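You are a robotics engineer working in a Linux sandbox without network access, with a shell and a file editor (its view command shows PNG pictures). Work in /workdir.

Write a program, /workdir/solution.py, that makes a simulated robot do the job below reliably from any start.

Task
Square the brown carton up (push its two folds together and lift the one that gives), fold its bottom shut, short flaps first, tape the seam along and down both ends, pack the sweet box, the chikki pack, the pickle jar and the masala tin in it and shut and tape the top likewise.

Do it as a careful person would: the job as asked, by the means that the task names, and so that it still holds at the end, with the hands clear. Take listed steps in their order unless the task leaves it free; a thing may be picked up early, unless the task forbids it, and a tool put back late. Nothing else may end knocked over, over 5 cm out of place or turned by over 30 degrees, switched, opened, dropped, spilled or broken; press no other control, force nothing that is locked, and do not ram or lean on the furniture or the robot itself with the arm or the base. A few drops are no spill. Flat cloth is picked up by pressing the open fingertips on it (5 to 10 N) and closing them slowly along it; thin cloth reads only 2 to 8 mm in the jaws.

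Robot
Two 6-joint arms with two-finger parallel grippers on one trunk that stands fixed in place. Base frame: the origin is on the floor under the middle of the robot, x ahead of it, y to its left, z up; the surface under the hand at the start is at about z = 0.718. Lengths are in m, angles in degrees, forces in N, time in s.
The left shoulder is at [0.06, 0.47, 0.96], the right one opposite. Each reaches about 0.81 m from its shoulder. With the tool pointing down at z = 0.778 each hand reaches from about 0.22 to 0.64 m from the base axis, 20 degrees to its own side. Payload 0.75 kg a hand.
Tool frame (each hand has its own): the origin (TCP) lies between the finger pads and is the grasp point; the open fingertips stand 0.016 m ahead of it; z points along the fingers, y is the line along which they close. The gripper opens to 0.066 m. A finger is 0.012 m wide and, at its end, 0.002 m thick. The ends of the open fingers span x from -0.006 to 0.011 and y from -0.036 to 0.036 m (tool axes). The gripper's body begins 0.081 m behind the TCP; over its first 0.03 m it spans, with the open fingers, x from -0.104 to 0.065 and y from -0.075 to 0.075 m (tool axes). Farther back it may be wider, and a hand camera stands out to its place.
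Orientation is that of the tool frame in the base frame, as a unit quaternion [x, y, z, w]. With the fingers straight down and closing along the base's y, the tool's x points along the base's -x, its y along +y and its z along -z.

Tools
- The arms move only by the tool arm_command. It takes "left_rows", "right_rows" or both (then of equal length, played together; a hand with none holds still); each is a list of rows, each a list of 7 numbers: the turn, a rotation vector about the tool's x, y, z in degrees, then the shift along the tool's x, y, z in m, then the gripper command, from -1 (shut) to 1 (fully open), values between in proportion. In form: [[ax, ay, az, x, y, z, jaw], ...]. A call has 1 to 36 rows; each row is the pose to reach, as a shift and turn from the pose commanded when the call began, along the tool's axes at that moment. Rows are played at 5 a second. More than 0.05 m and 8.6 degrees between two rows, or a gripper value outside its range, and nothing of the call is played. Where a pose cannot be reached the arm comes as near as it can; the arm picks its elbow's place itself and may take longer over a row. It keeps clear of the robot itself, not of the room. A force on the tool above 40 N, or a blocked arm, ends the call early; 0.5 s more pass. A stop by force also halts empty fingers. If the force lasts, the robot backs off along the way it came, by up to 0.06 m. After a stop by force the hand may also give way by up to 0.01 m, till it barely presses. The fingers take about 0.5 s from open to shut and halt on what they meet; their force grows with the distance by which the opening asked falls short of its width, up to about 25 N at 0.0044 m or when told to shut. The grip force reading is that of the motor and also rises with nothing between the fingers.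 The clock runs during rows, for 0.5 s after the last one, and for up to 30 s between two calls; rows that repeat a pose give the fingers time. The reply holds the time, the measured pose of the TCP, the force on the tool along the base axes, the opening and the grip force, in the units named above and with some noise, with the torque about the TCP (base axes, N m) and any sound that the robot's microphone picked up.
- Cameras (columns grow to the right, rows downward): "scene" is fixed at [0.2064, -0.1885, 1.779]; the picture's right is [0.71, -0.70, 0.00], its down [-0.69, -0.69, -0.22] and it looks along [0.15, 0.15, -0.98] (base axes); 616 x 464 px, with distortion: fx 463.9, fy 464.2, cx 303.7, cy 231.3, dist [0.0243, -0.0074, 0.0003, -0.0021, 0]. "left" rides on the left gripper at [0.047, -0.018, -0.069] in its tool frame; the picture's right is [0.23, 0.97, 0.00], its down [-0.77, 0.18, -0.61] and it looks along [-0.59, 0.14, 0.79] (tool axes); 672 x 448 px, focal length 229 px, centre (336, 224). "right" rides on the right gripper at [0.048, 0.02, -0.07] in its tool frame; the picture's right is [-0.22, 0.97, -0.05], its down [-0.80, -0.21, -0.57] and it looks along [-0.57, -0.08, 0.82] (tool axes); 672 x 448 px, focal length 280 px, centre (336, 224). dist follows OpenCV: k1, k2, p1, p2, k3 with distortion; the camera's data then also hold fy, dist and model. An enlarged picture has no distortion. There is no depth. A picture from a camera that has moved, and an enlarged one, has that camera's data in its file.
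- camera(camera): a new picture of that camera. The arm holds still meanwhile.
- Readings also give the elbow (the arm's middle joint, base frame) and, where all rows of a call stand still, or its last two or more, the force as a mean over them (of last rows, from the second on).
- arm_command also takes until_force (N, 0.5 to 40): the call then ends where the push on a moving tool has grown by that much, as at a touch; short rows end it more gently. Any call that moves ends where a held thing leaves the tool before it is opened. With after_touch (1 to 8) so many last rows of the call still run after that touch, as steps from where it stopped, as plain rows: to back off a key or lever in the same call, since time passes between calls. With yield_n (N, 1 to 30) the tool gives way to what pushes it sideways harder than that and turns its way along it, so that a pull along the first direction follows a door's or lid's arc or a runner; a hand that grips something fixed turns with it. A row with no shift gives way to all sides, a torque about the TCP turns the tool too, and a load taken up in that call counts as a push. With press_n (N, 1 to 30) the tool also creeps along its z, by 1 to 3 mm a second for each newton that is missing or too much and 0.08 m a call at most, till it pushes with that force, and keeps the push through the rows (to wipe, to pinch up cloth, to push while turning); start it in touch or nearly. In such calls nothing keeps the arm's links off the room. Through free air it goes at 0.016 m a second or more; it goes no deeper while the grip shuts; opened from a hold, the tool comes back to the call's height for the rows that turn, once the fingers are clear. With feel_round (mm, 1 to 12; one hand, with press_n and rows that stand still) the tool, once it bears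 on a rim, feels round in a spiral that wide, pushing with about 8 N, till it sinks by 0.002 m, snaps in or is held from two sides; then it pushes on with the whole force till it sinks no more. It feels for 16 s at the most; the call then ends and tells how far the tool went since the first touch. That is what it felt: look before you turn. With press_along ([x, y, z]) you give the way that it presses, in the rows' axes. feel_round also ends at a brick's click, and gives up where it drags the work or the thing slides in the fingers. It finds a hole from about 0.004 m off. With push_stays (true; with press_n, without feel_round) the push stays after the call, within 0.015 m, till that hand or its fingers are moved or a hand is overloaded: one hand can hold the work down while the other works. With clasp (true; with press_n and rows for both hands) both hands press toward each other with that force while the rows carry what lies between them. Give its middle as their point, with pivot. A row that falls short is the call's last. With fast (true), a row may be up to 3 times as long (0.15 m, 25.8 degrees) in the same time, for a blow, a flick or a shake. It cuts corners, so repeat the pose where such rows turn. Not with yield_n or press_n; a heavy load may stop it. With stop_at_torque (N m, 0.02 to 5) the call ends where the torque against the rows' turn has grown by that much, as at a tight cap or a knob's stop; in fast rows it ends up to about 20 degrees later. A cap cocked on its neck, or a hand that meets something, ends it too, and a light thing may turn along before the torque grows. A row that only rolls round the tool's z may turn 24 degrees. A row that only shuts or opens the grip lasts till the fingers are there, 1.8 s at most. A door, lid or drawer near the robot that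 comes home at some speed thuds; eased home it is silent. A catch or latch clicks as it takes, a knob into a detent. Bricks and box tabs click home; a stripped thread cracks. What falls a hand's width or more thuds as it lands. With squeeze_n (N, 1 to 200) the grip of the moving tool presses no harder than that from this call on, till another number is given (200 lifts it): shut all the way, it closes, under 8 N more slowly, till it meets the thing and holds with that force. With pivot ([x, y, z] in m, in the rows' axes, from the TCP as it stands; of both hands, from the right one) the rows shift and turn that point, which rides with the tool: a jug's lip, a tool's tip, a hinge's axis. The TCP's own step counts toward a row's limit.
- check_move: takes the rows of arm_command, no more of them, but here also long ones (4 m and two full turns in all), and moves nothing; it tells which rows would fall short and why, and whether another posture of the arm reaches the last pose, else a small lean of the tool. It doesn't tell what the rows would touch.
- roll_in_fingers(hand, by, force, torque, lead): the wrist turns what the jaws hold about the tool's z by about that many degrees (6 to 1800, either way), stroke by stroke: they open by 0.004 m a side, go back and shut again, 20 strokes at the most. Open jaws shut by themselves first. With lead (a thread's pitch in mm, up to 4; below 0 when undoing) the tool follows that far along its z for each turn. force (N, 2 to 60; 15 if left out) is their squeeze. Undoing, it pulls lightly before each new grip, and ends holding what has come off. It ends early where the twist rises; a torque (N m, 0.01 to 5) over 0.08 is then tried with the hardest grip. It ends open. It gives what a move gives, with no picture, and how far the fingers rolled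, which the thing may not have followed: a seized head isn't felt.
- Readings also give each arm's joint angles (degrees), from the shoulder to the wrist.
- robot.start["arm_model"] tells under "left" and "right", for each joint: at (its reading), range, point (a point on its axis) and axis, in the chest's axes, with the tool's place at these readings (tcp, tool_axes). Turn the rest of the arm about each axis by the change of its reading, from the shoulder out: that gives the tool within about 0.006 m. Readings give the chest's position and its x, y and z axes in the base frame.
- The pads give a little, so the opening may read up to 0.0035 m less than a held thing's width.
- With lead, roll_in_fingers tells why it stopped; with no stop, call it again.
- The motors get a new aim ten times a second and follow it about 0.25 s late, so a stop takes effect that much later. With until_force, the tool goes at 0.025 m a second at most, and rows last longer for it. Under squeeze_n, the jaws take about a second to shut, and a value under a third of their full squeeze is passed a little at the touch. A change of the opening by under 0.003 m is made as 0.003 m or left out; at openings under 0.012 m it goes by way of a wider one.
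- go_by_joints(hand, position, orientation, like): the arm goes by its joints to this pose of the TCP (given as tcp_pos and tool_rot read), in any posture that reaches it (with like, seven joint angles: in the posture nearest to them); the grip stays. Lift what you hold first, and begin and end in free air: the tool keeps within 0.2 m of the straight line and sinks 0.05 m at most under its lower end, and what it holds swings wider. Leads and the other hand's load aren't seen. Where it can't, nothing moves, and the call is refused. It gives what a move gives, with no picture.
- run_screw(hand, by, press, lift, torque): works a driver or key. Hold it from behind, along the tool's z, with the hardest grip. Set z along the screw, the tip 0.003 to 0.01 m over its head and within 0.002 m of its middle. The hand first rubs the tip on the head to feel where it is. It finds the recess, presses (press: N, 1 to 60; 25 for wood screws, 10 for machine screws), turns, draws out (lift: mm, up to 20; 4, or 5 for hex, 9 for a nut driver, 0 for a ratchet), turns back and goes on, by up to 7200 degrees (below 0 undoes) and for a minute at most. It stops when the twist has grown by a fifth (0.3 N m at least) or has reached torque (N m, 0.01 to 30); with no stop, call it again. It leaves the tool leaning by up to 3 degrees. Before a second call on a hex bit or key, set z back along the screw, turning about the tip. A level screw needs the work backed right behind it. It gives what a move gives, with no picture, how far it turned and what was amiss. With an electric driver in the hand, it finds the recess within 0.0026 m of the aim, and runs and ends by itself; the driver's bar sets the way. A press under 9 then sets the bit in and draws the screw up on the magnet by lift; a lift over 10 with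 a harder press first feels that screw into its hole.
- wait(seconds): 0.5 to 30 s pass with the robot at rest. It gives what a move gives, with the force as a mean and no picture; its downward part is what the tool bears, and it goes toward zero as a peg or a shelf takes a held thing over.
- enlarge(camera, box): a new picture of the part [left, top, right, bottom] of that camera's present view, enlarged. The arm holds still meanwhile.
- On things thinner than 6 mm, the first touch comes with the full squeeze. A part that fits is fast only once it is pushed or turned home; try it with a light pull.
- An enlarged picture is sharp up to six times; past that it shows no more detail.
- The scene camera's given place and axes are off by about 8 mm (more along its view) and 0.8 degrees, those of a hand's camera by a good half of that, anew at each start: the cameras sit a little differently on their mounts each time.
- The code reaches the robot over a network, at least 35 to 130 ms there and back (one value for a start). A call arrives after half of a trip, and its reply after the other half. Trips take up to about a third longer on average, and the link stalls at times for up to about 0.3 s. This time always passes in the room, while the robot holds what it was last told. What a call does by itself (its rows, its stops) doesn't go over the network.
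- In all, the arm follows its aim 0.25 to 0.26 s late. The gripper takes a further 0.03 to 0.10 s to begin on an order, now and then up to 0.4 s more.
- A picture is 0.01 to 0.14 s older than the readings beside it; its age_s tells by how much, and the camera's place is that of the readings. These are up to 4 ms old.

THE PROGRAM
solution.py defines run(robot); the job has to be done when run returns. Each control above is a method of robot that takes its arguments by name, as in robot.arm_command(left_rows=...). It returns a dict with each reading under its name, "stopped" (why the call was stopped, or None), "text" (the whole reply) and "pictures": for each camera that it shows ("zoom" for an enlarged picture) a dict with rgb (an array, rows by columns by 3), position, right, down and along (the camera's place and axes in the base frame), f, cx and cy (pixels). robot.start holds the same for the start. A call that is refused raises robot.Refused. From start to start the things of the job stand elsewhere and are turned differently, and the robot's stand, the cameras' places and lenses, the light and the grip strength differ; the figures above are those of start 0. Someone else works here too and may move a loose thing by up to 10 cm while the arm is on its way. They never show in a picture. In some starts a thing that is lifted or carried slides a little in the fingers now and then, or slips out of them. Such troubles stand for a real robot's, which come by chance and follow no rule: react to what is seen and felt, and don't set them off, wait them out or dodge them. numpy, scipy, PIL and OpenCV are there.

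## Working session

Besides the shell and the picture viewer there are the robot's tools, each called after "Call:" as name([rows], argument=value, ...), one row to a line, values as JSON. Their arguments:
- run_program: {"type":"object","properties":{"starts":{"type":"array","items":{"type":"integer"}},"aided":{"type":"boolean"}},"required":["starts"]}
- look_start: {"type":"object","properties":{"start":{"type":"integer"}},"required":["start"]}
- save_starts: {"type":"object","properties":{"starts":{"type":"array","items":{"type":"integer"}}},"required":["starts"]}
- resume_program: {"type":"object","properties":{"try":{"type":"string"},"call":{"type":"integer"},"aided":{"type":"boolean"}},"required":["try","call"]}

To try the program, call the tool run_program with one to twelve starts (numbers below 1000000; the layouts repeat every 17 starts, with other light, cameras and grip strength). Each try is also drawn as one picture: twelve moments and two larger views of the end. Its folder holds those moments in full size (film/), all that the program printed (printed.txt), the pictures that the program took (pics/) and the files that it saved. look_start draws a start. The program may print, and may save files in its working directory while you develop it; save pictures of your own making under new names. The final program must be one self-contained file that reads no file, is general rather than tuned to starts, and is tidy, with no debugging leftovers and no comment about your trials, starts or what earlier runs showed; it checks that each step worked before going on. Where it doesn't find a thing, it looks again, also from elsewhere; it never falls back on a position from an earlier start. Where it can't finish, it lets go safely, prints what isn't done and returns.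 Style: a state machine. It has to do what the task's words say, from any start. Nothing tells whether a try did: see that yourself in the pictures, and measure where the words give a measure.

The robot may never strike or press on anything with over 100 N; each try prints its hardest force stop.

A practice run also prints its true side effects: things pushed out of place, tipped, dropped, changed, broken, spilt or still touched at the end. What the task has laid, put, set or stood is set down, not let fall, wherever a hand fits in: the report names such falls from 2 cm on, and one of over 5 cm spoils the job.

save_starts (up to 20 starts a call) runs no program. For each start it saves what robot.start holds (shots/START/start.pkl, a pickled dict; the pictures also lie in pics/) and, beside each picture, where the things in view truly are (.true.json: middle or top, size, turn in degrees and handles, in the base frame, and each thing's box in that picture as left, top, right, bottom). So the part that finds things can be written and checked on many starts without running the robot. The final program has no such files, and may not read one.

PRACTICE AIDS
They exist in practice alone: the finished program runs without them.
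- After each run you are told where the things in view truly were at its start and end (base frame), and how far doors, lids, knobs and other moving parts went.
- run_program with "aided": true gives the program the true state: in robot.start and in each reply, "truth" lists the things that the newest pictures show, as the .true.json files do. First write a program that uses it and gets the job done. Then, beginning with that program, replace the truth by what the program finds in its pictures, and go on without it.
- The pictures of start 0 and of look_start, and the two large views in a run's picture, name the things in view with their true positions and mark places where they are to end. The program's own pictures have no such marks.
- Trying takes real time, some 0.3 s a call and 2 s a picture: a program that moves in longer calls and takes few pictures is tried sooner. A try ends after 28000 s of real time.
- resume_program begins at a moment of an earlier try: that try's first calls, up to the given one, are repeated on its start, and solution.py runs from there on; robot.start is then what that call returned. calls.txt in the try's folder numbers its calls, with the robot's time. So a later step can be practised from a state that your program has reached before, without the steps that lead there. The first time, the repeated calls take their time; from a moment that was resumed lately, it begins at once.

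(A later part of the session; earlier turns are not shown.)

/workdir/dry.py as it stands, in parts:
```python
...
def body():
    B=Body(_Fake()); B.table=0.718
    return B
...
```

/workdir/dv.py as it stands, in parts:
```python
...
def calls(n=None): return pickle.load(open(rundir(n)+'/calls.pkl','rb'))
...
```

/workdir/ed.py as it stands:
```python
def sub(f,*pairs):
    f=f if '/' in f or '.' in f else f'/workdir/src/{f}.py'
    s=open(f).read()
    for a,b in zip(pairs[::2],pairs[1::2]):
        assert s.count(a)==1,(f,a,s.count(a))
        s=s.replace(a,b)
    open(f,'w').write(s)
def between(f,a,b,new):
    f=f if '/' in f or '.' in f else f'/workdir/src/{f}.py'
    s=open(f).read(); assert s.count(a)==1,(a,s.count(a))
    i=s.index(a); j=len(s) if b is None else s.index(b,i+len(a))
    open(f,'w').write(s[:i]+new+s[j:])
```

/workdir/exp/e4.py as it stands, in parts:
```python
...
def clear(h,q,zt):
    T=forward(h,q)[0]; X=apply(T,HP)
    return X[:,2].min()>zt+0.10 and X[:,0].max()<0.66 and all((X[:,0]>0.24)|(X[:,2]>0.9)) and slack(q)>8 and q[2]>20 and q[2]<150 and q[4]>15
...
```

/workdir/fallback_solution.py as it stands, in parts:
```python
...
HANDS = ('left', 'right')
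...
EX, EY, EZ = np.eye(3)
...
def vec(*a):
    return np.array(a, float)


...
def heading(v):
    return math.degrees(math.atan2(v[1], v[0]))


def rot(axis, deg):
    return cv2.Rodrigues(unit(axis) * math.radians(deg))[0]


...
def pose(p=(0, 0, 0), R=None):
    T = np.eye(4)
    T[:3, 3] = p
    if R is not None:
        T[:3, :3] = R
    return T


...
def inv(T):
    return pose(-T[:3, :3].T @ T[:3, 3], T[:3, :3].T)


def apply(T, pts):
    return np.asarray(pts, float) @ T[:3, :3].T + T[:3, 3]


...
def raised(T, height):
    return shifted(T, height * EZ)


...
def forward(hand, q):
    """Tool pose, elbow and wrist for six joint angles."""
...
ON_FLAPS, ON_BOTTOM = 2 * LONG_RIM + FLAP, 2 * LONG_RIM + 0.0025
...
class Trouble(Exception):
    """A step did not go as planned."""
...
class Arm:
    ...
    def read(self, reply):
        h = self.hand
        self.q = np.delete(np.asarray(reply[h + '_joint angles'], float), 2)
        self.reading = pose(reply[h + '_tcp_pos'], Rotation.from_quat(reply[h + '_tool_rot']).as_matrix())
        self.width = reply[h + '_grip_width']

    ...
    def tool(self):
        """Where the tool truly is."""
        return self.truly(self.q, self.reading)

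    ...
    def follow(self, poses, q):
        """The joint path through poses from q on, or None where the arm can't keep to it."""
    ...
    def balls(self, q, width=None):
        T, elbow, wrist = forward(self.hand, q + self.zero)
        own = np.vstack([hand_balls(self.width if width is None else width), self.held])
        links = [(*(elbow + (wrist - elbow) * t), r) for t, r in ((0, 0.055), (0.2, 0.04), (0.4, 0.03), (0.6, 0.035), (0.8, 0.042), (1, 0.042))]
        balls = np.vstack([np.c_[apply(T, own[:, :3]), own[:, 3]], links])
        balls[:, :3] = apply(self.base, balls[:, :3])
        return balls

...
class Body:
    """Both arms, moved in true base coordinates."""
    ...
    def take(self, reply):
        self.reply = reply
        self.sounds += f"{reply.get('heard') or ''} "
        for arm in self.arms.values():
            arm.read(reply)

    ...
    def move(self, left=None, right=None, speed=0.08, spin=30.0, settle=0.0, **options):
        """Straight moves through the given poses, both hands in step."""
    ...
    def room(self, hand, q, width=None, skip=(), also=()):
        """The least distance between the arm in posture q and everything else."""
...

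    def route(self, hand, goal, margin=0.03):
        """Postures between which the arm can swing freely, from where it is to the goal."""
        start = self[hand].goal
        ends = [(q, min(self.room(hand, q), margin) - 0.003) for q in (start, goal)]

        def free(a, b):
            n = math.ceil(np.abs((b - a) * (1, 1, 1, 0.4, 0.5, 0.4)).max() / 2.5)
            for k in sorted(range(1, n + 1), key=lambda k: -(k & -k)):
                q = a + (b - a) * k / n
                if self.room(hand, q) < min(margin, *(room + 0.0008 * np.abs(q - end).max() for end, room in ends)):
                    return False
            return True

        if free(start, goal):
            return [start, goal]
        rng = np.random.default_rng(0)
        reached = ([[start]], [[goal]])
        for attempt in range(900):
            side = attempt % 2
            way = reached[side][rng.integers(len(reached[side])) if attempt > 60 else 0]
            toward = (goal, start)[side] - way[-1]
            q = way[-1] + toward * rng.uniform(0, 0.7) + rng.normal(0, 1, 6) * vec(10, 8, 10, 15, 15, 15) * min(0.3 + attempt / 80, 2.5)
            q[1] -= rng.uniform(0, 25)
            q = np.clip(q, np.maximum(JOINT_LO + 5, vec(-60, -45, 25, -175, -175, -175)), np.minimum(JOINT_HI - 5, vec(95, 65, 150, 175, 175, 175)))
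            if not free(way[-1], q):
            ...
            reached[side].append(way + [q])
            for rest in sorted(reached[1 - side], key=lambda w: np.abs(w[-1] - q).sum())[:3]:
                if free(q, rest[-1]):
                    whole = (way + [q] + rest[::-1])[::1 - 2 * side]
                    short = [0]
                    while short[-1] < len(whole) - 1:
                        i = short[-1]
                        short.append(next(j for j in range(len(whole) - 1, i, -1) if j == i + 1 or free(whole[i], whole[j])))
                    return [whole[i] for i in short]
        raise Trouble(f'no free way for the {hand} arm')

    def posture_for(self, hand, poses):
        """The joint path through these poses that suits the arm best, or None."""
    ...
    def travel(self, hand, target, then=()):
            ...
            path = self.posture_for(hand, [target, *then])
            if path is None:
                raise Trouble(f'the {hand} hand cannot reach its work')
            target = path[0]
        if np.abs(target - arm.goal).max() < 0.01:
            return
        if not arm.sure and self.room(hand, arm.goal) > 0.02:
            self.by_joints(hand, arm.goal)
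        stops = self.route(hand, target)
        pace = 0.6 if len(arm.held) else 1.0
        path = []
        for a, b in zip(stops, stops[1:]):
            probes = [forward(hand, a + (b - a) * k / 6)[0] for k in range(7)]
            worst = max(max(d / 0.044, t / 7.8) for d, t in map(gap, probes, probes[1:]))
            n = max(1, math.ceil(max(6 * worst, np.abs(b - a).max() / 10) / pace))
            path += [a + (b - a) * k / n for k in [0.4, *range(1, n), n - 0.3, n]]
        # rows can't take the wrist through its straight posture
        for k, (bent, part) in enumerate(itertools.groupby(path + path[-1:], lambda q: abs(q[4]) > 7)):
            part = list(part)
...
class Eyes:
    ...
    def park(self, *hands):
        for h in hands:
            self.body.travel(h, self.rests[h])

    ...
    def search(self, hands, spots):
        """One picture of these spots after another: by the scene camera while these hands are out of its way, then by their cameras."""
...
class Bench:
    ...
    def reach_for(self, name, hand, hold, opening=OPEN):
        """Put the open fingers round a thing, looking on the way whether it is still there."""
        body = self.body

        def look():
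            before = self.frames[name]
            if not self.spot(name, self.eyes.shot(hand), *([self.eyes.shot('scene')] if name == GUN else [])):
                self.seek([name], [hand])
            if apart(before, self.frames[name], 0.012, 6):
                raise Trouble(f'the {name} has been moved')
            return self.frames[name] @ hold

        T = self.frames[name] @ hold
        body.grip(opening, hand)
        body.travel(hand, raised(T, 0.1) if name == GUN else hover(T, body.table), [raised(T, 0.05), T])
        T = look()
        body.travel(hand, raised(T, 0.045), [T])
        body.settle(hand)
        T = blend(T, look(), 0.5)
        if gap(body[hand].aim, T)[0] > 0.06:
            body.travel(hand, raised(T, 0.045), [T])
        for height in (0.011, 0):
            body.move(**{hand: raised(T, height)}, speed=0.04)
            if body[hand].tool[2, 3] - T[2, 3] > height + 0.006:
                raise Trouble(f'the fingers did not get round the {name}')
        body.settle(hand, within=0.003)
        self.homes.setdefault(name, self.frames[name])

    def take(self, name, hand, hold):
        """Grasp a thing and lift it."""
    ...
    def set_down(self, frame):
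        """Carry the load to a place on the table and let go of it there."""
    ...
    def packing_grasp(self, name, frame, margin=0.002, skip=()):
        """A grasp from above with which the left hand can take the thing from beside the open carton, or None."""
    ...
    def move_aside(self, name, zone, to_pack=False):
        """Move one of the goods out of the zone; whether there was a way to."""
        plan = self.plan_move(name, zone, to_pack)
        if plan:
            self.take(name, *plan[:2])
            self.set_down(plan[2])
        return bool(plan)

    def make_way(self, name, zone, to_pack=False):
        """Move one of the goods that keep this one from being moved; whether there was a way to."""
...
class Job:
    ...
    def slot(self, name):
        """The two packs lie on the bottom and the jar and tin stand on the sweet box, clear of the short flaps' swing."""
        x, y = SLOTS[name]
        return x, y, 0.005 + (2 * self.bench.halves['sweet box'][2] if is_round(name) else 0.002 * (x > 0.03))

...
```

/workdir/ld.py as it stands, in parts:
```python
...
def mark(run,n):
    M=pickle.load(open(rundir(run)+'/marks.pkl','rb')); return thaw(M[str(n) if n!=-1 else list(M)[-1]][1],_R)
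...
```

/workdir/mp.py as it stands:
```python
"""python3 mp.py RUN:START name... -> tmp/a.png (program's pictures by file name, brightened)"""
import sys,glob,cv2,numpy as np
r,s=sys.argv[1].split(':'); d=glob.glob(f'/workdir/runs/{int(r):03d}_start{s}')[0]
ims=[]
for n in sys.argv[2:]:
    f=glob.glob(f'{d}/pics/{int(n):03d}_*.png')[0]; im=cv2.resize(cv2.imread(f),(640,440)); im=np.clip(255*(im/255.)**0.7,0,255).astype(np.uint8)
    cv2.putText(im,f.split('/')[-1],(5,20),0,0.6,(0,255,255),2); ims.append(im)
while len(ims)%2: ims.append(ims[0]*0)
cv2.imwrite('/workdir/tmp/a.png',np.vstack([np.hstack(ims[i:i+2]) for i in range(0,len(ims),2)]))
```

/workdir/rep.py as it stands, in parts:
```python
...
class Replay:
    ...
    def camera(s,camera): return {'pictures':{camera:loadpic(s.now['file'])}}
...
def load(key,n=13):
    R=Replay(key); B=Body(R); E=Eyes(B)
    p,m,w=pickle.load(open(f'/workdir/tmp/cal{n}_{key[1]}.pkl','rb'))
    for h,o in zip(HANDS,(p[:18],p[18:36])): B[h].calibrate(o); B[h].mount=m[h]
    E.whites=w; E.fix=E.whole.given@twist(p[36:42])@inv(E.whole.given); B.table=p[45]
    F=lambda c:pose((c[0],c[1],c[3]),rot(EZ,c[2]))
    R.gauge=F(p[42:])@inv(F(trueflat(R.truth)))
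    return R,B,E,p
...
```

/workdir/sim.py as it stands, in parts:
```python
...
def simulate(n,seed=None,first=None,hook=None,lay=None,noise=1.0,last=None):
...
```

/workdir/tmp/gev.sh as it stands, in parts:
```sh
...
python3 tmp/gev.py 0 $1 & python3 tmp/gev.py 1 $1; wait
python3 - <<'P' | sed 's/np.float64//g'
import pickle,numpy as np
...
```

```bash
cd /workdir && sed -n '/    def pack(self/,/    def put_in/p' src/job.py | tail -14; python3 - <<'EOF'
import pickle,glob,re,numpy as np
# joint change between grasp and hover over the carton, over all dev runs
for d in sorted(glob.glob('/workdir/runs/08[39]_start*')+glob.glob('/workdir/runs/077_start*')):
    C=pickle.load(open(d+'/calls.pkl','rb')); L=open(d+'/log.txt',errors='ignore').read().split('\n')
    out=[];prev=None
    for l in L:
        m=re.match(r'.\[(\d+)\] (take|put_in) L',l)
        if m:
            if m[2]=='put_in' and prev and prev[1]=='take':
                q=lambda n:np.delete(C[n-1][2]['left_joint angles'],2)
                a=q(prev[0]); b=next(q(n) for n in range(prev[0]+1,prev[0]+12) if C[n-1][0]=='camera' or n==prev[0]+11 or abs(C[n-1][2]['left_tcp_pos'][1]-0.06)<0.05)
                out.append(f'{a[3]:.0f},{a[5]:.0f}>{b[3]:.0f},{b[5]:.0f}')
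            prev=(int(m[1]),m[2])
    print(d[-3:],'  '.join(out))
EOF
```

```text
        bench.seek(self.unpacked)
        bench.open_carton = self.body.things['carton']
        names, zone = [name for name in self.unpacked if not is_round(name)] or self.unpacked, list(self.carton.parts(self.body.table))
        for name in names:
            hold = bench.packing_grasp(name, bench.frames[name])
            if hold is not None:
                self.put_in(name, hold)
            if hold is not None or bench.move_aside(name, zone, True):
                return self.pack
        if not any(bench.make_way(name, zone, True) for name in names):
            raise Trouble(f'the {names[0]} is out of reach')
        return self.pack

    def put_in(self, name, hold):
111 1,-4>1,-56  1,119>-7,-53  1,3>11,-64  0,3>10,-64
236 -3,-98>-3,-58  -3,-97>-11,-55  -2,-0>6,-65  6,-40>6,-65
248 2,29>-5,-53  3,-36>3,-57  2,0>12,-65  2,1>12,-64
257 -1,-3>-1,-55  -1,-113>-9,-51  -1,3>8,-64  -0,3>9,-64
306 4,-64>4,-61  4,16>-5,-56  13,-43>13,-68  4,-2>13,-68
309 -1,-57>-1,-54  -2,24>-10,-50  -1,4>8,-62  -1,4>8,-62
310 0,31>1,-58  1,11>-7,-55  1,0>10,-65  0,1>10,-66
311 2,20>2,-61  2,-36>-7,-57  -8,38>11,-68  2,-4>11,-69
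312 0,95>-0,-58  -0,-62>-9,-54  -1,1>9,-66  -1,1>9,-66
313 -3,22>-3,-60  -2,-34>-11,-56  -2,-1>6,-68  -2,-2>7,-68
317 -6,84>-5,-59  -6,-8>-14,-55  -6,-1>4,-66  -6,0>4,-67
320 2,-31>2,-56  1,26>-7,-52  2,2>11,-63  14,-71>11,-63
510 4,-64>4,-60  4,16>-4,-56  14,-43>13,-69  4,-2>14,-69
513 -2,-56>-2,-54  -1,-5>-10,-50  -1,4>8,-60  -1,4>8,-60
514 1,30>1,-59  1,15>-7,-55  1,-0>10,-66  1,-0>10,-66
515 2,-9>2,-62  2,-18>-6,-58  1,-2>11,-70  2,-4>11,-70
516 0,-33>-8,-54  -0,55>0,-58  0,-0>9,-66  6,-35>10,-66
517 -4,22>-3,-58  -3,-34>-12,-54  -4,0>6,-66  -4,1>6,-67
518 -1,87>-0,-60  -0,-36>-9,-56  0,-3>9,-69  -0,-2>9,-69
519 2,-4>1,-56  2,-12>-7,-52  2,0>10,-63  2,1>10,-63
520 2,87>-6,-54  2,22>2,-58  2,1>11,-64  1,2>11,-64
521 -6,83>-5,-60  -5,-8>-14,-56  -4,-3>4,-68  -6,-1>4,-69
523 
524 2,-30>1,-55  2,26>-8,-51  2,3>10,-63  14,-70>10,-63
729 -4,96>-3,-58  -4,83>-11,-55  -3,1>6,-65  -3,1>6,-65Traceback (most recent call last):
  File "<stdin>", line 11, in <module>
  File "<stdin>", line 11, in <genexpr>
  File "<stdin>", line 10, in <lambda>
KeyError: 'left_joint angles'
```

```bash
cd /workdir && export OMP_NUM_THREADS=1 OPENBLAS_NUM_THREADS=1; cat sim.py | head -90; python3 - <<'EOF'
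import pickle,numpy as np
C=pickle.load(open('/workdir/runs/089_start737/calls.pkl','rb'))
for n in (516,517): print(n,C[n-1][0],np.delete(C[n-1][2]['left_joint angles'],2))
M=pickle.load(open('/workdir/runs/089_start737/marks.pkl','rb')); print({k:v[0] for k,v in M.items() if 470<v[0]<560})
EOF
```

```text
"""kinematic dry run of the job on the 17 layouts, with stubbed perception"""
import sys,pickle,time,traceback,io,contextlib
for _p in ('kin','vis','arms','eyes','job'): exec(compile(open(f'/workdir/src/{_p}.py').read(),f'/workdir/src/{_p}.py','exec'))
np.set_printoptions(precision=3,suppress=True,linewidth=200); cv2.setNumThreads(1)
LAY=pickle.load(open('/workdir/tmp/layouts.pkl','rb'))
class Refused(Exception): pass
class Fake:
    Refused=Refused
    def __init__(s,n): s.start=pickle.load(open(f'/workdir/shots/{LAY[n]["start"]}/start.pkl','rb'))
def reach(hand,T): return round(float(np.linalg.norm(T[:3,3]-T[:3,2]*0.2-shoulder(hand))),3)
BAD=[]; _f=Arm.follow
def _follow(s,poses,q):
    r=_f(s,poses,q)
    if r is None:
        k=next(k for k in range(len(poses)) if _f(s,poses[:k+1],q) is None); p=_f(s,poses[:k],q)
        BAD[:]=[(k,len(poses),(p[-1] if p else q).round().tolist())]
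    return r
def simulate(n,seed=None,first=None,hook=None,lay=None,noise=1.0,last=None):
    Arm.follow=_f; L=lay or LAY[n]; rng=np.random.default_rng(seed); k=0 if seed is None else noise
    J=Job(Fake(n)); B,E,N=J.body,J.eyes,J.bench; out=[]; cur=['']; T=[0]; tight={}
    B.table=L['flat'][3]+k*rng.uniform(-0.003,0.003); E.inside=L['inside']; B.things={'leaflet':[L['leaflet']]}
    for h in HANDS:
        B[h].calibrate(rng.normal(0,1,18)*ARM_SPREAD*(k>0)); B[h].goal=B[h].q=REST; B[h].sure=True; B[h].reading=forward(h,REST)[0]
    J.expect(Carton(L['flat'][:3],2.1))
    for g,(F,half) in L['goods'].items(): N.halves[g]=half; N.note(g,F)
    N.note(GUN,L['G']); target=[None]
    def play(paths,**o):
        T[0]+=len(next(iter(paths.values())))*0.2+0.6; B.sounds+='rip snap '
        for i in range(len(next(iter(paths.values())))):
            for h,p in paths.items(): B[h].goal=p[i]
            for h,p in paths.items():
                q=p[i]; balls=B[h].balls(q); t=tight.setdefault((cur[0],h),[999]*6); o_=B[HANDS[h=='left']]
                t[:]=np.minimum(t,[round(slack(q))+0.1*(1+np.minimum(q-JOINT_LO,JOINT_HI-q).argmin()),q[2],abs(q[4]) if not trav[0] else 99,1000*box_gap(balls,PLATFORM),1000*box_gap(balls,L['leaflet']),1000*ball_gap(balls,o_.balls(o_.goal))])
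                if hook: hook(J,cur[0],h,balls,trav[0])
        for h,p in paths.items():
            a=B[h]; a.q=p[-1]; a.reading=forward(h,a.q)[0]
            a.width=(a.jaw+1)/2*OPEN or (0.021 if target[0]==GUN else 2*N.halves[target[0]][1] if target[0] else 0.006)
    trav=[0]; tr=B.travel
    def travel(*a,**kw):
        trav[0]=1
        try: return tr(*a,**kw)
        except Trouble:
            if a[1].ndim==2: out.append('  '+' '.join(str(reach(a[0],P)) for P in [a[1],*(a[2] if len(a)>2 else [])]))
            raise
        finally: trav[0]=0
    B.by_joints=lambda h,q:play({h:[q]}); B.travel=travel; B.play=play; B.rest=lambda t=0:None
    E.shot=lambda c:None; E.zoom=lambda *a:None; E.find_held=lambda h,p,g,hold:hold@twist(k*rng.normal(0,1,6)*(0.001,0,0.001,0.3,1,0.3)*(cur[0]!='tape' or rng.random()<0.3))
    def fc(views,c,free):
        if free>3 and not hasattr(c,'seen') or free>3 and np.abs(c.seen-c.place).max()>1e-6:
            c.state=c.state.copy(); c.state[:3]+=k*rng.uniform(-1,1,3)*(0.008,0.008,3); c.seen=c.place.copy()
    E.find_carton=fc; E.calibrate=lambda v,f:f; J.look_round=lambda c:{'left':[],'right':[]}
    N.spot=lambda name,*v,**k:True
    J.is_packed=lambda name:np.linalg.norm(N.frames[name][:2,3]-J.carton.place[:2])<0.07
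    def tc(v,K,pl):
        if len(pl)==3:
            h=HANDS[pl[0][0]>0]; c=abs(K[:3,0]@unit((B[h].aim@B[h].mount)[:3,3]-apply(K,pl[1])))
            if c<0.3: out.append(f'view{h}{c:.2f}')
        return [1]
    globals()['tape_contrast']=tc
    rf=N.reach_for
    def reach_for(name,hand,hold,*a):
        target[0]=name
        if cur[0] not in('take_gun','pack') : out.append(f'{name[0]}{hand[0].upper()}{90-math.degrees(math.asin(-hold[2,2])):.0f}')
        return rf(name,hand,hold,*a)
    N.reach_for=reach_for
    state=J.clear_table
    if first: state=first(J)
    while state and state.__name__!=last:
        cur[0]=state.__name__+('2' if state.__name__ in('tape','fold_longs') and J.carton.rim==ON_BOTTOM else ''); t0=time.time()
        if not N.load: target[0]=None
        Arm.follow=_f if cur[0] in('clear_table','slide_flat') else _follow
        J.visits[state.__name__]+=1
        if J.visits[state.__name__]>12: out.append('LOOP '+cur[0]); break
        try: state=state()
        except Trouble as e:
            out.append(str(BAD[-1:])); out.append(f'TROUBLE {cur[0]}: {e} '+str([f.lineno for f in traceback.extract_tb(e.__traceback__) if 'job' in f.filename])); break
        if time.time()-t0>8: out.append(f'[{cur[0]} {time.time()-t0:.0f}s]')
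    return J,out,tight,T[0]
def one(a):
    J,out,tight,T=simulate(*a); return f'{a} {T:.0f}s drags {J.visits["slide_flat"]-1} pack {J.visits["pack"]} '+' '.join(out),tight
if __name__=='__main__':
    from multiprocessing import Pool
    ns=eval(sys.argv[1]); seed=int(sys.argv[2]) if len(sys.argv)>2 else None; W={}
    for s,t in Pool(2).imap(one,[(n,None if seed is None else seed+n) for n in ns]):
        print(s,flush=True)
        for k,v in t.items(): W[k]=np.minimum(W.get(k,v),v)
    print('slack elbow |q5| platform leaflet arm')
    for k,v in W.items():
        if (v<(6,28,8,8,10,5)).any(): print(k,v.round(1))
516 arm_command [ 35.4  15.5 123.9  -0.3  39.1  95.8]
517 arm_command [ -7.   -2.7 114.8 -49.2  62.3  83.6]
{'26': 492, '27': 497, '28': 526, '29': 545}
```

```bash
cd /workdir && export OMP_NUM_THREADS=1 OPENBLAS_NUM_THREADS=1; cat > tmp/ltilt.py <<'EOF'
import sys; sys.argv=sys.argv[:1]+sys.argv[1:]; __name__='x'
exec(open('/workdir/sim.py').read())
def go(a):
    R=[]
    rt=Body.route
    def route(s,h,goal,*k,**kw):
        w=rt(s,h,goal,*k,**kw)
        if len(s[h].held):
            qs=[a+(b-a)*t for a,b in zip(w,w[1:]) for t in np.linspace(0,1,9)]
            up=np.array([forward(h,q)[0][2,:3] for q in qs])
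            tilt=np.degrees(np.arccos(np.clip(np.maximum(up@up[0],up@up[-1]),-1,1))).max()
            far=sum(np.linalg.norm((forward(h,p)[0]-forward(h,q)[0])[:3,3]) for p,q in zip(qs,qs[1:]))
            R.append((len(s[h].held)==2,len(w)-2,round(tilt),round(min(q[2] for q in qs)),round(far,2)))
        return w
    Body.route=route
    J,out,tight,T=simulate(*a); Body.route=rt
    return a,R,[o for o in out if 'TROUBLE' in o or 'LOOP' in o]
A=[]
for n in range(int(sys.argv[1]),17,2):
    for sd in eval(sys.argv[2]):
        A.append(go((n,sd+n)))
pickle.dump(A,open(f'/workdir/tmp/lt{sys.argv[1]}.pkl','wb'))
EOF
cat > tmp/ltrep.py <<'EOF'
import pickle,numpy as np
A=sum((pickle.load(open(f'/workdir/tmp/lt{i}.pkl','rb')) for i in (0,1)),[])
for g in (0,1):
    R=np.array([r for a in A for r in a[1] if r[0]==g],float); print('gun' if g else 'goods',len(R),'with via',int((R[:,1]>0).sum()),'tilt',np.percentile(R[:,2],[50,90,97,100]),'elbow',np.percentile(R[:,3],[0,3,10]),'len',np.percentile(R[:,4],[50,90,100]))
print([(a[0],r[:]) for a in A for r in a[1] if r[2]>25][:20]); print([(a[0],a[2]) for a in A if a[2]])
EOF
time (timeout 570 python3 tmp/ltilt.py 0 "[100,200]" & timeout 570 python3 tmp/ltilt.py 1 "[100,200]"; wait); python3 tmp/ltrep.py | sed 's/np.float64//g'
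```

```text
goods 114 with via 54 tilt [ 5.   15.   21.61 42.  ] elbow [35.   39.39 43.  ] len [0.265 0.5   0.58 ]
real	0m54.149s
user	1m34.247s
sys	0m0.663s
Traceback (most recent call last):
  File "/workdir/tmp/ltrep.py", line 4, in <module>
    R=np.array([r for a in A for r in a[1] if r[0]==g],float); print('gun' if g else 'goods',len(R),'with via',int((R[:,1]>0).sum()),'tilt',np.percentile(R[:,2],[50,90,97,100]),'elbow',np.percentile(R[:,3],[0,3,10]),'len',np.percentile(R[:,4],[50,90,100]))
                                                                                                                    ~^^^^^
IndexError: too many indices for array: array is 1-dimensional, but 2 were indexed
```

```bash
cd /workdir && python3 -c "
import pickle
A=sum((pickle.load(open(f'/workdir/tmp/lt{i}.pkl','rb')) for i in (0,1)),[]); print([(a[0],a[2]) for a in A if a[2]][:2])"
```

```text
[((0, 100), ['TROUBLE crease_bottom_shorts: a short flap was not creased [657, 630]']), ((0, 200), ['TROUBLE crease_bottom_shorts: a short flap was not creased [657, 630]'])]
```

```bash
cd /workdir && export OMP_NUM_THREADS=1 OPENBLAS_NUM_THREADS=1; sed -i 's|a.width=(a.jaw+1)/2\*OPEN or|a.width=(a.jaw>-0.95)*(a.jaw+1)/2*OPEN or|' sim.py; time (timeout 570 python3 tmp/ltilt.py 0 "[100,200]" & timeout 570 python3 tmp/ltilt.py 1 "[100,200]"; wait); python3 tmp/ltrep.py | sed 's/np.float64//g'; sed -n '/    def play/,/    def grip/p' src/arms.py
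```

```text
goods 256 with via 194 tilt [13.   27.   35.35 64.  ] elbow [35. 40. 47.] len [0.4  0.55 1.03]
gun 136 with via 122 tilt [67.  81.5 85.  87. ] elbow [63.   65.05 67.  ] len [0.76 0.9  1.04]
[((0, 100), (True, 0, 42, 64, (0.69))), ((0, 100), (True, 2, 59, 87, (0.84))), ((0, 100), (True, 0, 41, 73, (0.65))), ((0, 100), (True, 1, 49, 88, (0.79))), ((0, 200), (False, 1, 27, 88, (0.41))), ((0, 200), (True, 0, 43, 71, (0.68))), ((0, 200), (True, 2, 60, 89, (0.85))), ((0, 200), (True, 0, 42, 79, (0.64))), ((0, 200), (True, 1, 55, 95, (0.81))), ((2, 102), (True, 1, 86, 73, (0.67))), ((2, 102), (True, 2, 85, 92, (0.86))), ((2, 102), (False, 2, 28, 69, (0.46))), ((2, 102), (True, 1, 81, 82, (0.62))), ((2, 102), (True, 2, 74, 88, (0.76))), ((2, 202), (True, 1, 84, 74, (0.69))), ((2, 202), (True, 2, 82, 90, (0.88))), ((2, 202), (False, 2, 27, 59, (0.52))), ((2, 202), (False, 2, 51, 73, (1.03))), ((2, 202), (True, 1, 79, 82, (0.65))), ((2, 202), (True, 2, 71, 92, (0.77)))]
[]
    def play(self, paths, **options):
        """Send joint paths of equal length, one row for each posture unless the step is too long."""
        least = np.max([self[h].least_rows(path) for h, path in paths.items()], 0)
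        orders = {h: [self[h].command] + [self[h].order(q) for q in path] for h, path in paths.items()}
        rows = {h: [] for h in paths}
        for i, n in enumerate(least):
            n = math.ceil(max(max(n, d / 0.048, a / 8.3) for d, a in (gap(o[i], o[i + 1]) for o in orders.values())))
            for h, o in orders.items():
                rows[h] += [blend(o[i], o[i + 1], (k + 1) / n) for k in range(n)]
        count = len(next(iter(rows.values())))
        size = math.ceil(count / math.ceil(count / 36))
        for first in range(0, count, size):
            args = {}
            for h in rows:
                steps = [inv(self[h].command) @ T for T in rows[h][first:first + size]]
                args[h + '_rows'] = [np.r_[rotvec(D[:3, :3]), D[:3, 3], self[h].jaw].tolist() for D in steps]
            self.take(self.robot.arm_command(**args, **options))
            for h in rows:
                self[h].command = rows[h][first:first + size][-1]
            stopped = self.reply['stopped']
            if stopped or 'out of reach' in self.reply['text']:
                for arm in self.arms.values():
                    arm.sure = False
                for h in rows:
                    self.guess_command(self[h])
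                    if stopped:
                        self[h].command = self[h].reading
                raise Trouble(f'a move was stopped: {stopped}' if stopped else 'a move fell short')

    def by_joints(self, hand, q):
        """A short hop that also tells the arm its posture."""
        arm = self[hand]
        T = arm.order(q)
        try:
            self.take(self.robot.go_by_joints(hand=hand, position=T[:3, 3].tolist(), like=np.insert(q, 2, 0).tolist(),
                                              orientation=Rotation.from_matrix(T[:3, :3]).as_quat().tolist()))
            arm.command, arm.sure = T, True
        except self.robot.Refused:
            self.play({hand: [q]})

    def move(self, left=None, right=None, speed=0.08, spin=30.0, settle=0.0, **options):
        """Straight moves through the given poses, both hands in step."""
        ways = {h: [p] if isinstance(p, np.ndarray) else list(p) for h, p in zip(HANDS, (left, right)) if p is not None}
        legs = max(map(len, ways.values()))
        ways = {h: [self[h].aim] + w + w[-1:] * (legs - len(w)) for h, w in ways.items()}
        poses = {h: [] for h in ways}
        for i in range(legs):
            n = max(1, *(math.ceil(5 * max(d / speed, a / spin) - 0.2) for d, a in (gap(w[i], w[i + 1]) for w in ways.values())))
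            for h, w in ways.items():
                poses[h] += [blend(w[i], w[i + 1], (k + 1) / n) for k in range(n)]
        paths = {h: self[h].follow(p, self[h].goal) for h, p in poses.items()}
        for h, path in paths.items():
            if path is None:
                raise Trouble(f'the {h} hand cannot reach along its path')
        self.play(paths, **options)
        if settle:
            self.settle(*ways, within=settle)

    def settle(self, *hands, within=0.0015):
        """In free air, trim the command until the hands are where they are meant to be."""
        for _ in range(3):
            off = [h for h in hands if gap(self[h].tool, self[h].aim)[0] > within]
            if not off:
                break
            for h in off:
                arm = self[h]
                path = arm.follow([arm.tool], arm.q)
                miss = arm.goal - (path[0] if path and abs(arm.q[4]) > 10 else arm.q)
                arm.way = np.where(np.abs(miss) > 0.12, np.sign(miss), arm.way)
                arm.trim = np.clip(arm.trim + 0.8 * miss * (np.abs(miss) > 0.12), -2, 2)
            self.play({h: [self[h].goal] * 2 for h in off})

    def grip(self, opening, *hands, squeeze=200):
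real	2m12.197s
user	3m53.613s
sys	0m0.630s
```

```bash
cd /workdir && sed -n '132,163p;200,208p' runs/088_start739/calls.txt | sed 's/arm_command/a/;s/ s / /' | tr '\n' ';'; echo; sed -n '/    def park/,/    def shot/p;/    def search/,/    def balance/p' src/eyes.py; sed -n '/    def make_room/,/    def slide_flat/p' src/job.py; cat > solution.py <<'EOF'
def run(robot):
    for r in (robot.start, robot.camera(camera='right'), robot.wait(seconds=1.0)):
        print({k: v for k, v in r.items() if k.startswith('right_') and k[6:9] in ('tcp', 'wri', 'joi')})
    print([(t['centre'], t['foot_top_z'], t['tilt']) for t in robot.camera(camera='scene').get('truth', []) if 'pickle' in t['name']])
EOF
```

```text
132 237.3 a;133 239.1 a;134 239.2 camera;135 240.6 a;136 241.7 a;137 242.7 a;138 243.7 a;139 243.8 camera;140 245.6 a;141 247.1 wait;142 248.8 a;143 250.5 a;144 250.6 camera;145 252.1 a;146 253.1 a;147 253.2 camera;148 254.8 a;149 256.4 wait;150 258.1 a;151 259.9 a;152 260.0 camera;153 261.4 a;154 262.4 a;155 262.5 camera;156 264.2 a;157 265.8 wait;158 267.4 a;159 269.2 a;160 269.3 camera;161 270.8 a;162 271.8 a;163 271.9 camera;200 343.1 a;201 344.1 a;202 348.5 a;203 348.6 camera;204 349.8 a;205 350.9 a;206 352.3 a;207 353.7 a;208 355.3 a;
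    def park(self, *hands):
        for h in hands:
            self.body.travel(h, self.rests[h])

    def shot(self, camera):
    def search(self, hands, spots):
        """One picture of these spots after another: by the scene camera while these hands are out of its way, then by their cameras."""
        self.park(*hands)
        for at in spots:
            yield self.zoom(at, 0.28)
        for turn, at in itertools.product(range(3), spots):
            hand = min(hands, key=lambda h: np.linalg.norm(at - shoulder(h)))
            for q in self.viewpoints(hand, at, 0.3, 0.42, 3)[turn:turn + 1]:
                self.body.travel(hand, q)
                yield self.shot(hand)

    def balance(self, views, flat=None):
    def make_room(self, zone):
        """Move one thing that is in the zone or out of reach, if there is one; whether there was."""
        bench = self.bench
        amiss = [name for name in self.unpacked if bench.stands_in(name, zone) or not bench.within_reach(name)]
        if not amiss:
            return bench.make_gun_handy(zone)
        first = self.unpacked[0]
        if bench.packing_grasp(first, bench.frames[first], -0.002, GOODS) is None and bench.move_aside(first, zone, True):
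            return True
        if any(move(name, zone) for move in (bench.move_aside, bench.make_way) for name in amiss):
            return True
        raise Trouble(f'there is no way to move the {amiss[0]} aside')

    def clear_table(self):
        """Move the goods and the gun out of the way of the carton and the hands."""
        if self.make_room(STANDING_ZONE + self.flat_way()[1]):
            self.bench.seek(self.unpacked)
            return self.clear_table
        return self.slide_flat

    def slide_flat(self):
```

Call:
resume_program(try="088_start739", call=148, aided=true)

```text
start 739: the program ran to its end; ended at 257 s after 3 calls; force stops 1, the hardest at 40 N; side effects: none; picture: runs/090_start739/film.png
truly, at the start (base frame, m): brown carton middle [0.489, -0.191, 0.724], turned -106.0 degrees; sweet box middle [0.403, 0.234, 0.741], turned -42.0 degrees; brown carton inside top [0.441, -0.178, 0.801], turned -106.0 degrees; chikki pack middle [0.501, 0.071, 0.736], turned -10.0 degrees; pickle jar middle [0.513, -0.029, 0.753], turned -113.0 degrees; masala tin middle [0.311, 0.059, 0.744], turned -114.0 degrees; brown carton back wall middle [0.448, -0.336, 0.733], turned to 178.0 degrees (shut 90.0, open 0.0); brown carton back bottom flap middle [0.358, -0.31, 0.733], turned to 0.0 degrees (shut 90.0, open 0.0); brown carton left bottom flap middle [0.412, -0.133, 0.731], turned to 0.0 degrees (shut 90.0, open 0.0); brown carton back top flap middle [0.539, -0.361, 0.733], turned to 0.0 degrees (shut 90.0, open 0.0); brown carton front bottom flap middle [0.399, -0.166, 0.724], turned to 0.0 degrees (shut 90.0, open 0.0); brown carton left wall middle [0.499, -0.157, 0.731], turned to 2.0 degrees (shut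 90.0, open 0.0); brown carton front top flap middle [0.579, -0.217, 0.724], turned to 0.0 degrees (shut 90.0, open 0.0); brown carton left top flap middle [0.585, -0.182, 0.731], turned to 0.0 degrees (shut 90.0, open 0.0); red tape gun middle [0.487, -0.588, 0.751], turned -1.0 degrees; leaflet middle [0.78, -0.218, 0.855], turned -104.0 degrees
truly, at the end (base frame, m): brown carton middle [0.489, -0.191, 0.724], turned -106.0 degrees; sweet box middle [0.363, 0.277, 0.741], turned 61.0 degrees; brown carton inside top [0.441, -0.178, 0.801], turned -106.0 degrees; chikki pack middle [0.544, 0.243, 0.736], turned -60.0 degrees; pickle jar middle [0.59, -0.018, 0.753], turned -103.0 degrees; masala tin middle [0.311, 0.059, 0.744], turned -114.0 degrees; brown carton left top flap middle [0.585, -0.182, 0.731], turned to 0.0 degrees (shut 90.0, open 0.0); brown carton left wall middle [0.499, -0.157, 0.731], turned to 2.0 degrees (shut 90.0, open 0.0); brown carton front top flap middle [0.579, -0.217, 0.724], turned to 0.0 degrees (shut 90.0, open 0.0); brown carton left bottom flap middle [0.412, -0.133, 0.731], turned to 0.0 degrees (shut 90.0, open 0.0); brown carton front bottom flap middle [0.399, -0.166, 0.724], turned to 0.0 degrees (shut 90.0, open 0.0); leaflet middle [0.78, -0.218, 0.855], turned -104.0 degrees; brown carton back top flap middle [0.539, -0.361, 0.733], turned to 0.0 degrees (shut 90.0, open 0.0); brown carton back wall middle [0.448, -0.336, 0.733], turned to 178.0 degrees (shut 90.0, open 0.0); brown carton back bottom flap middle [0.358, -0.31, 0.733], turned to 0.0 degrees (shut 90.0, open 0.0)
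truly, parts that move: brown carton back wall turns from 90 (shut) to 0 (open) degrees: 178 at the start, 178 to 178 on the way, 178 at the end; brown carton back bottom flap turns from 90 (shut) to 0 (open) degrees: 0 at the start, 0 to 0 on the way, 0 at the end; brown carton left bottom flap turns from 90 (shut) to 0 (open) degrees: 0 at the start, 0 to 0 on the way, 0 at the end; brown carton back top flap turns from 90 (shut) to 0 (open) degrees: 0 at the start, 0 to 0 on the way, 0 at the end; brown carton front bottom flap turns from 90 (shut) to 0 (open) degrees: 0 at the start, 0 to 0 on the way, 0 at the end; brown carton left wall turns from 90 (shut) to 0 (open) degrees: 2 at the start, 2 to 2 on the way, 2 at the end; brown carton front top flap turns from 90 (shut) to 0 (open) degrees: 0 at the start, 0 to 0 on the way, 0 at the end; brown carton left top flap turns from 90 (shut) to 0 (open) degrees: 0 at the start, 0 to 0 on the way, 0 at the end
{'right_tcp_pos': [0.5956, -0.038, 0.7962], 'right_wrist_force': [-13.0, -13.6, 6.3], 'right_joint angles': [40.2, 57.1, 0.0, 58.0, -10.8, 23.9, 22.3]}
{}
{'right_tcp_pos': [0.5963, -0.038, 0.7964], 'right_wrist_force': [-8.9, -7.6, 5.5], 'right_joint angles': [40.1, 57.2, 0.0, 57.9, -11.2, 23.6, 22.3]}
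[([0.59, -0.018, 0.753], [0.722, 0.783], 0)]
```

```bash
cd /workdir && cp old/solution_088.py solution.py; ls runs/090_start739/pics | tail -5; python3 -c "
import cv2,glob,numpy as np
f=sorted(glob.glob('runs/090_start739/pics/*right.png'))[-1]
im=cv2.imread(f); cv2.imwrite('tmp/a.png',np.clip(255*(im/255.)**0.6,0,255).astype(np.uint8))"; sed -n '/    def order/,/    def least_rows/p;/    def guess_command/,/^$/p' src/arms.py | head -50
```

```text
180_right.json
180_right.png
182_scene.json
182_scene.png
    def order(self, q):
        """The pose to command so that the soft, rubbing joints come to q, bearing the load and the push."""
        self.way = np.clip(self.way + (q - self.goal) / 0.15, -1, 1)
        self.trim *= math.exp(-np.abs(q - self.goal).max() / 25)
        self.goal = q
        T, elbow, wrist = forward(self.hand, q)
        top, side = shoulder(self.hand), SIDE[self.hand]
        out = rot(EZ, -side * q[0]) @ EX
        fore = unit(wrist - elbow)
        pitch = np.cross(EZ, out)
        lever = out @ (elbow - top + 0.65 * (wrist - elbow) + 0.06 * T[:3, 2])
        sag = vec(0, 3.7 * lever, 1.0 * out @ (wrist - elbow), 0, 0.2 * out @ T[:3, 2], 0)
        rub = vec(0.14, 0.29 + 2.1 * abs(lever), 0.33, 0.15, 0.25, 0.1)
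        joints = zip((-side * EZ, pitch, pitch, -side * fore, rot(fore, -side * q[3]) @ pitch, -side * T[:3, 2]),
                     (top, top, elbow, wrist, wrist, wrist))
        efforts = [(self.weight[0] * EZ, apply(T, self.weight[1])), (self.push[0], apply(T, self.push[1]))]
        torque = np.array([sum(axis @ np.cross(at - point, force) for force, at in efforts) for axis, point in joints])
        return forward(self.hand, q - sag + rub * self.way + self.trim + np.degrees(torque / STIFFNESS))[0]


class Body:
    """Both arms, moved in true base coordinates."""

    def __init__(self, robot):
        self.robot = robot
        self.arms = {h: Arm(h) for h in HANDS}
        self.table = TABLE
        self.things = {}
        self.sounds = ''
        self.take(robot.start)
        for arm in self.arms.values():
            self.guess_command(arm)

    def __getitem__(self, hand):
        return self.arms[hand]

    def take(self, reply):
        self.reply = reply
        self.sounds += f"{reply.get('heard') or ''} "
        for arm in self.arms.values():
            arm.read(reply)

    @staticmethod
    def guess_command(arm):
    def guess_command(arm):
        arm.goal, arm.way, arm.trim, arm.sure = arm.q, np.zeros(6), np.zeros(6), False
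        arm.goal, arm.way, arm.trim, arm.sure = arm.q, np.zeros(6), np.zeros(6), False
        arm.push = (np.zeros(3), TIP)
        arm.push = (np.zeros(3), TIP)
        arm.command = arm.order(arm.q)
```

View /workdir/tmp/a.png

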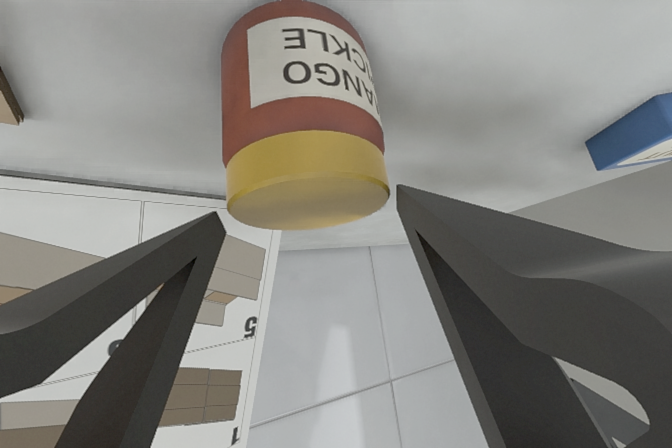

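View /workdir/runs/090_start739/pics/182_scene.png

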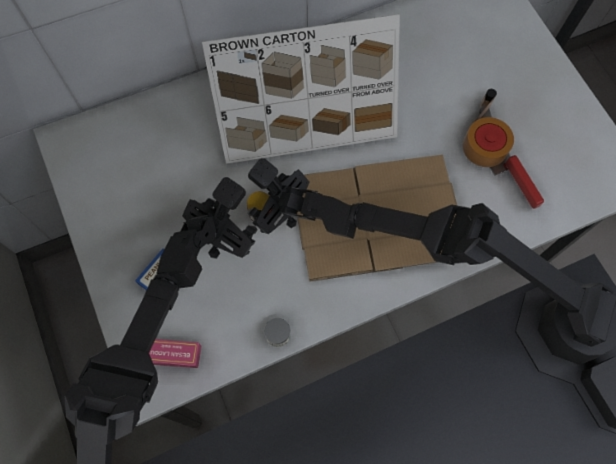

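```bash
cd /workdir && python3 - <<'EOF'
import glob,re,numpy as np
R=[]
for f in glob.glob('runs/0[78][0-9]_start*/log.txt'):
    if int(f[5:8])<75: continue
    L=[l for l in open(f,errors='ignore') if re.match(r'.\[\d+\] (reach_for|take) ',l)]
    for a,b,c in zip(L,L[1:],L[2:]):
        if ' reach_for' in a and ' reach_for' in b and ' take' in c:
            m=re.search(r'([LR])\((\S+) (\S+) (\S+)\)e\((\S+) (\S+) (\S+)\)',a)
            x,y=float(m[2])-60,float(m[3])-(470 if m[1]=='L' else -470)
            R.append((np.hypot(x,y),float(m[7])))
R=np.array(R)
for lo,hi in((0,400),(400,500),(500,600),(600,650),(650,800)):
    s=R[(R[:,0]>=lo)&(R[:,0]<hi),1]
    if len(s): print(lo,hi,len(s),np.percentile(s,[0,50,90,100]))
EOF
```

```text
0 400 123 [-2.  1.  1.  3.]
400 500 116 [-1.  1.  2.  3.]
500 600 102 [-2.  1.  2.  3.]
600 650 23 [-3. -1.  1.  4.]
650 800 14 [-2.   0.   3.4  4. ]
```

```bash
cd /workdir && export OMP_NUM_THREADS=1 OPENBLAS_NUM_THREADS=1; grep -n "\.route(" src/*.py *.py | grep -v "^solution\|^fallback"; python3 - <<'EOF'
exec(open('ed.py').read())
sub('job','''        for height in (0.011, 0):
            body.move(**{hand: raised(T, height)}, speed=0.04)
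            if body[hand].tool[2, 3] - T[2, 3] > height + 0.006:
''','''        lags = []
        for height in (0.024, 0.011, 0):
            body.move(**{hand: raised(T, height)}, speed=0.04)
            lags.append(body[hand].tool[2, 3] - T[2, 3] - height)
            if lags[-1] > max(lags[0], 0) + 0.006:
''','''        if plan:
            self.take(name, *plan[:2])
            self.set_down(plan[2])
''','''        if plan:
            hand, hold, frame = plan
            self.eyes.park(HANDS[hand == 'left'])
            self.take(name, hand, hold)
            self.set_down(frame)
''')
sub('arms','''    def route(self, hand, goal, margin=0.03):
        """Postures between which the arm can swing freely, from where it is to the goal."""''',
'''    def route(self, hand, goal, seed, margin=0.03):
        """Postures between which the arm can swing freely, from where it is to the goal; or None."""''',
'''        rng = np.random.default_rng(0)
        reached''','''        rng = np.random.default_rng(seed)
        reached''',
'''                    return [whole[i] for i in short]
        raise Trouble(f'no free way for the {hand} arm')''','''                    return [whole[i] for i in short]
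        return None''',
'''        stops = self.route(hand, target)
        pace = 0.6 if len(arm.held) else 1.0
''','''        pace, choices = (0.6, 6) if len(arm.held) else (1.0, 2)
        routes = filter(None, (self.route(hand, target, seed) for seed in range(choices)))
        stops = min(routes, key=lambda route: np.abs(np.diff(route, axis=0)).sum(), default=None)
        if stops is None:
            raise Trouble(f'no free way for the {hand} arm')
''')
s=open('tmp/ltilt.py').read()
s=s.replace("""        w=rt(s,h,goal,*k,**kw)
        if len(s[h].held):
""","""        w0=rt(s,h,goal,*k,**kw)
        if k[0]==0: W.clear()
        W.append(w0)
        if len(s[h].held) and k[0]==5:
            w=min(filter(None,W),key=lambda route: np.abs(np.diff(route, axis=0)).sum())
""").replace("        return w\n","        return w0\n").replace("    R=[]\n","    R=[]; W=[]\n")
open('tmp/ltilt.py','w').write(s)
EOF
sed -i 's/if r\[2\]>25\]\[:20\]/if r[2]>25 and not r[0]][:8]/' tmp/ltrep.py
time (timeout 570 python3 tmp/ltilt.py 0 "[100,200]" & timeout 570 python3 tmp/ltilt.py 1 "[100,200]"; wait); python3 tmp/ltrep.py | sed 's/np.float64//g'
```

```text
src/arms.py:326:        stops = self.route(hand, target)
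goods 256 with via 194 tilt [11.5  28.   32.35 51.  ] elbow [35. 40. 47.] len [0.39 0.53 0.86]
gun 136 with via 122 tilt [65.   79.5  82.95 89.  ] elbow [63.   65.05 67.  ] len [0.76  0.935 1.06 ]
[((0, 100), (False, 1, 29, 44, (0.59))), ((0, 200), (False, 1, 27, 88, (0.41))), ((0, 200), (False, 2, 29, 67, (0.56))), ((2, 202), (False, 2, 35, 73, (0.86))), ((4, 104), (False, 1, 27, 69, (0.48))), ((4, 204), (False, 1, 28, 55, (0.51))), ((6, 106), (False, 2, 32, 68, (0.59))), ((6, 106), (False, 1, 27, 69, (0.49)))]
[]
real	3m26.401s
user	6m15.820s
sys	0m0.767s
```

```bash
cd /workdir && grep -n wait runs/088_start729/calls.txt | tr '\n' ';'; python3 - <<'EOF'
import glob,os
C=[l.split() for l in open('/workdir/runs/088_start729/calls.txt')]
P=[c[0] for c in C if c[3] in('camera','enlarge')]
F=sorted(os.path.basename(f)[:-4] for f in glob.glob('/workdir/runs/088_start729/pics/*.png') if '000_' not in f)
W=[int(c[0]) for c in C if c[3]=='wait']
print(len(P),len(F))
for w in W[-3:]: print(w,[(p,f) for p,f in zip(P,F) if w-30<int(p)<w+12])
EOF
```

```text
508:508 898.3 s wait;522:522 921.5 s wait;783:783 1329.5 s wait;213 213
508 [('489', '540_left'), ('492', '543_zoom'), ('493', '544_left'), ('494', '545_right'), ('497', '548_zoom'), ('499', '550_left'), ('502', '553_left'), ('514', '566_zoom'), ('515', '567_left'), ('516', '568_right'), ('519', '571_zoom')]
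522 [('493', '544_left'), ('494', '545_right'), ('497', '548_zoom'), ('499', '550_left'), ('502', '553_left'), ('514', '566_zoom'), ('515', '567_left'), ('516', '568_right'), ('519', '571_zoom'), ('521', '573_left'), ('525', '577_zoom'), ('526', '578_left'), ('527', '579_right'), ('530', '582_zoom'), ('532', '584_left')]
783 [('755', '813_right'), ('763', '821_right'), ('778', '836_right'), ('789', '847_zoom'), ('790', '848_left'), ('791', '849_right')]
```

```bash
cd /workdir && export OMP_NUM_THREADS=1 OPENBLAS_NUM_THREADS=1; cat > tmp/t737.py <<'EOF'
exec(open('ld.py').read())
J=mark((89,737),27)[0]; B,N=J.body,J.bench; name='sweet box'
N.open_carton=B.things['carton']
hold=N.packing_grasp(name,N.frames[name]); arm=B['left']
T=N.frames[name]@hold; print(T[:3,3])
B['right'].goal=J.eyes.rests['right']
arm.goal=vec(35.4,15.5,123.9,-0.3,39.1,95.8); arm.width=0.05; arm.jaw=-1
x,y,z=N.halves[name]; balls=vec(*[(k*(x-y),0,0,math.hypot(y,z)) for k in (0,-1,1)])
del B.things[name]; arm.held=np.c_[apply(inv(hold),balls[:,:3]),balls[:,3]]
x,y,floor=J.slot(name); base=raised(J.frame,N.halves[name][2]-ON_BOTTOM)
def held_at(share,y,z): return base@pose((x*share,y,z),rot(EY,-14*(x>0.03))@rot(EZ,-heading(hold[:3,1])))@hold
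def rep(goal):
    print(goal.round(),round(B.room('left',arm.goal),3),round(B.room('left',goal),3))
    for seed in range(6):
        t=time.time(); w=B.route('left',goal,seed)
        if w is None: print(None); continue
        qs=[a+(b-a)*t for a,b in zip(w,w[1:]) for t in np.linspace(0,1,9)]
        print(len(w)-2,round(np.abs(np.diff(w,axis=0)).sum()),round(max(math.degrees(math.acos(-forward('left',q)[0][2,2])) for q in qs)),f'{time.time()-t:.1f}s',end=' | ')
    print()
for z in (0.15,0.18): rep(B.posture_for('left',[held_at(0.5,0.04,z),held_at(1,y,floor)])[0])
q0=arm.goal
for up in (0.06,0.11):
    arm.goal=q0; arm.goal=arm.follow([raised(arm.aim,up*k/5) for k in range(1,6)],q0)[-1]
    rep(B.posture_for('left',[held_at(0.5,0.04,0.15),held_at(1,y,floor)])[0])
EOF
python3 tmp/t737.py; python3 mp.py 88:729 813 821 836 847
```

```text
[0.333 0.275 0.746]
[ 51.  40.  61.   0.  77. -59.] 0.028 0.022
2 572 52 0.5s | 2 425 33 0.1s | 2 411 16 0.2s | 2 372 27 0.1s | 2 448 40 0.2s | 2 432 31 0.1s | 
[ 51.  39.  58.   0.  82. -59.] 0.028 0.051
2 565 56 0.6s | 2 426 33 0.2s | 2 417 16 0.2s | 2 378 27 0.1s | 1 405 35 0.4s | 2 381 31 0.2s | 
[ 51.  40.  61.   0.  77. -59.] 0.01 0.022
2 307 16 0.0s | 1 336 30 0.0s | 1 328 21 0.0s | 1 360 19 0.1s | 1 328 10 0.1s | 1 331 23 0.0s | 
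[ 51.  40.  61.   0.  77. -59.] 0.039 0.022
1 285 17 0.0s | 1 288 13 0.0s | 1 283 20 0.0s | 1 297 29 0.0s | 1 283 3 0.0s | 1 316 19 0.0s | 
```

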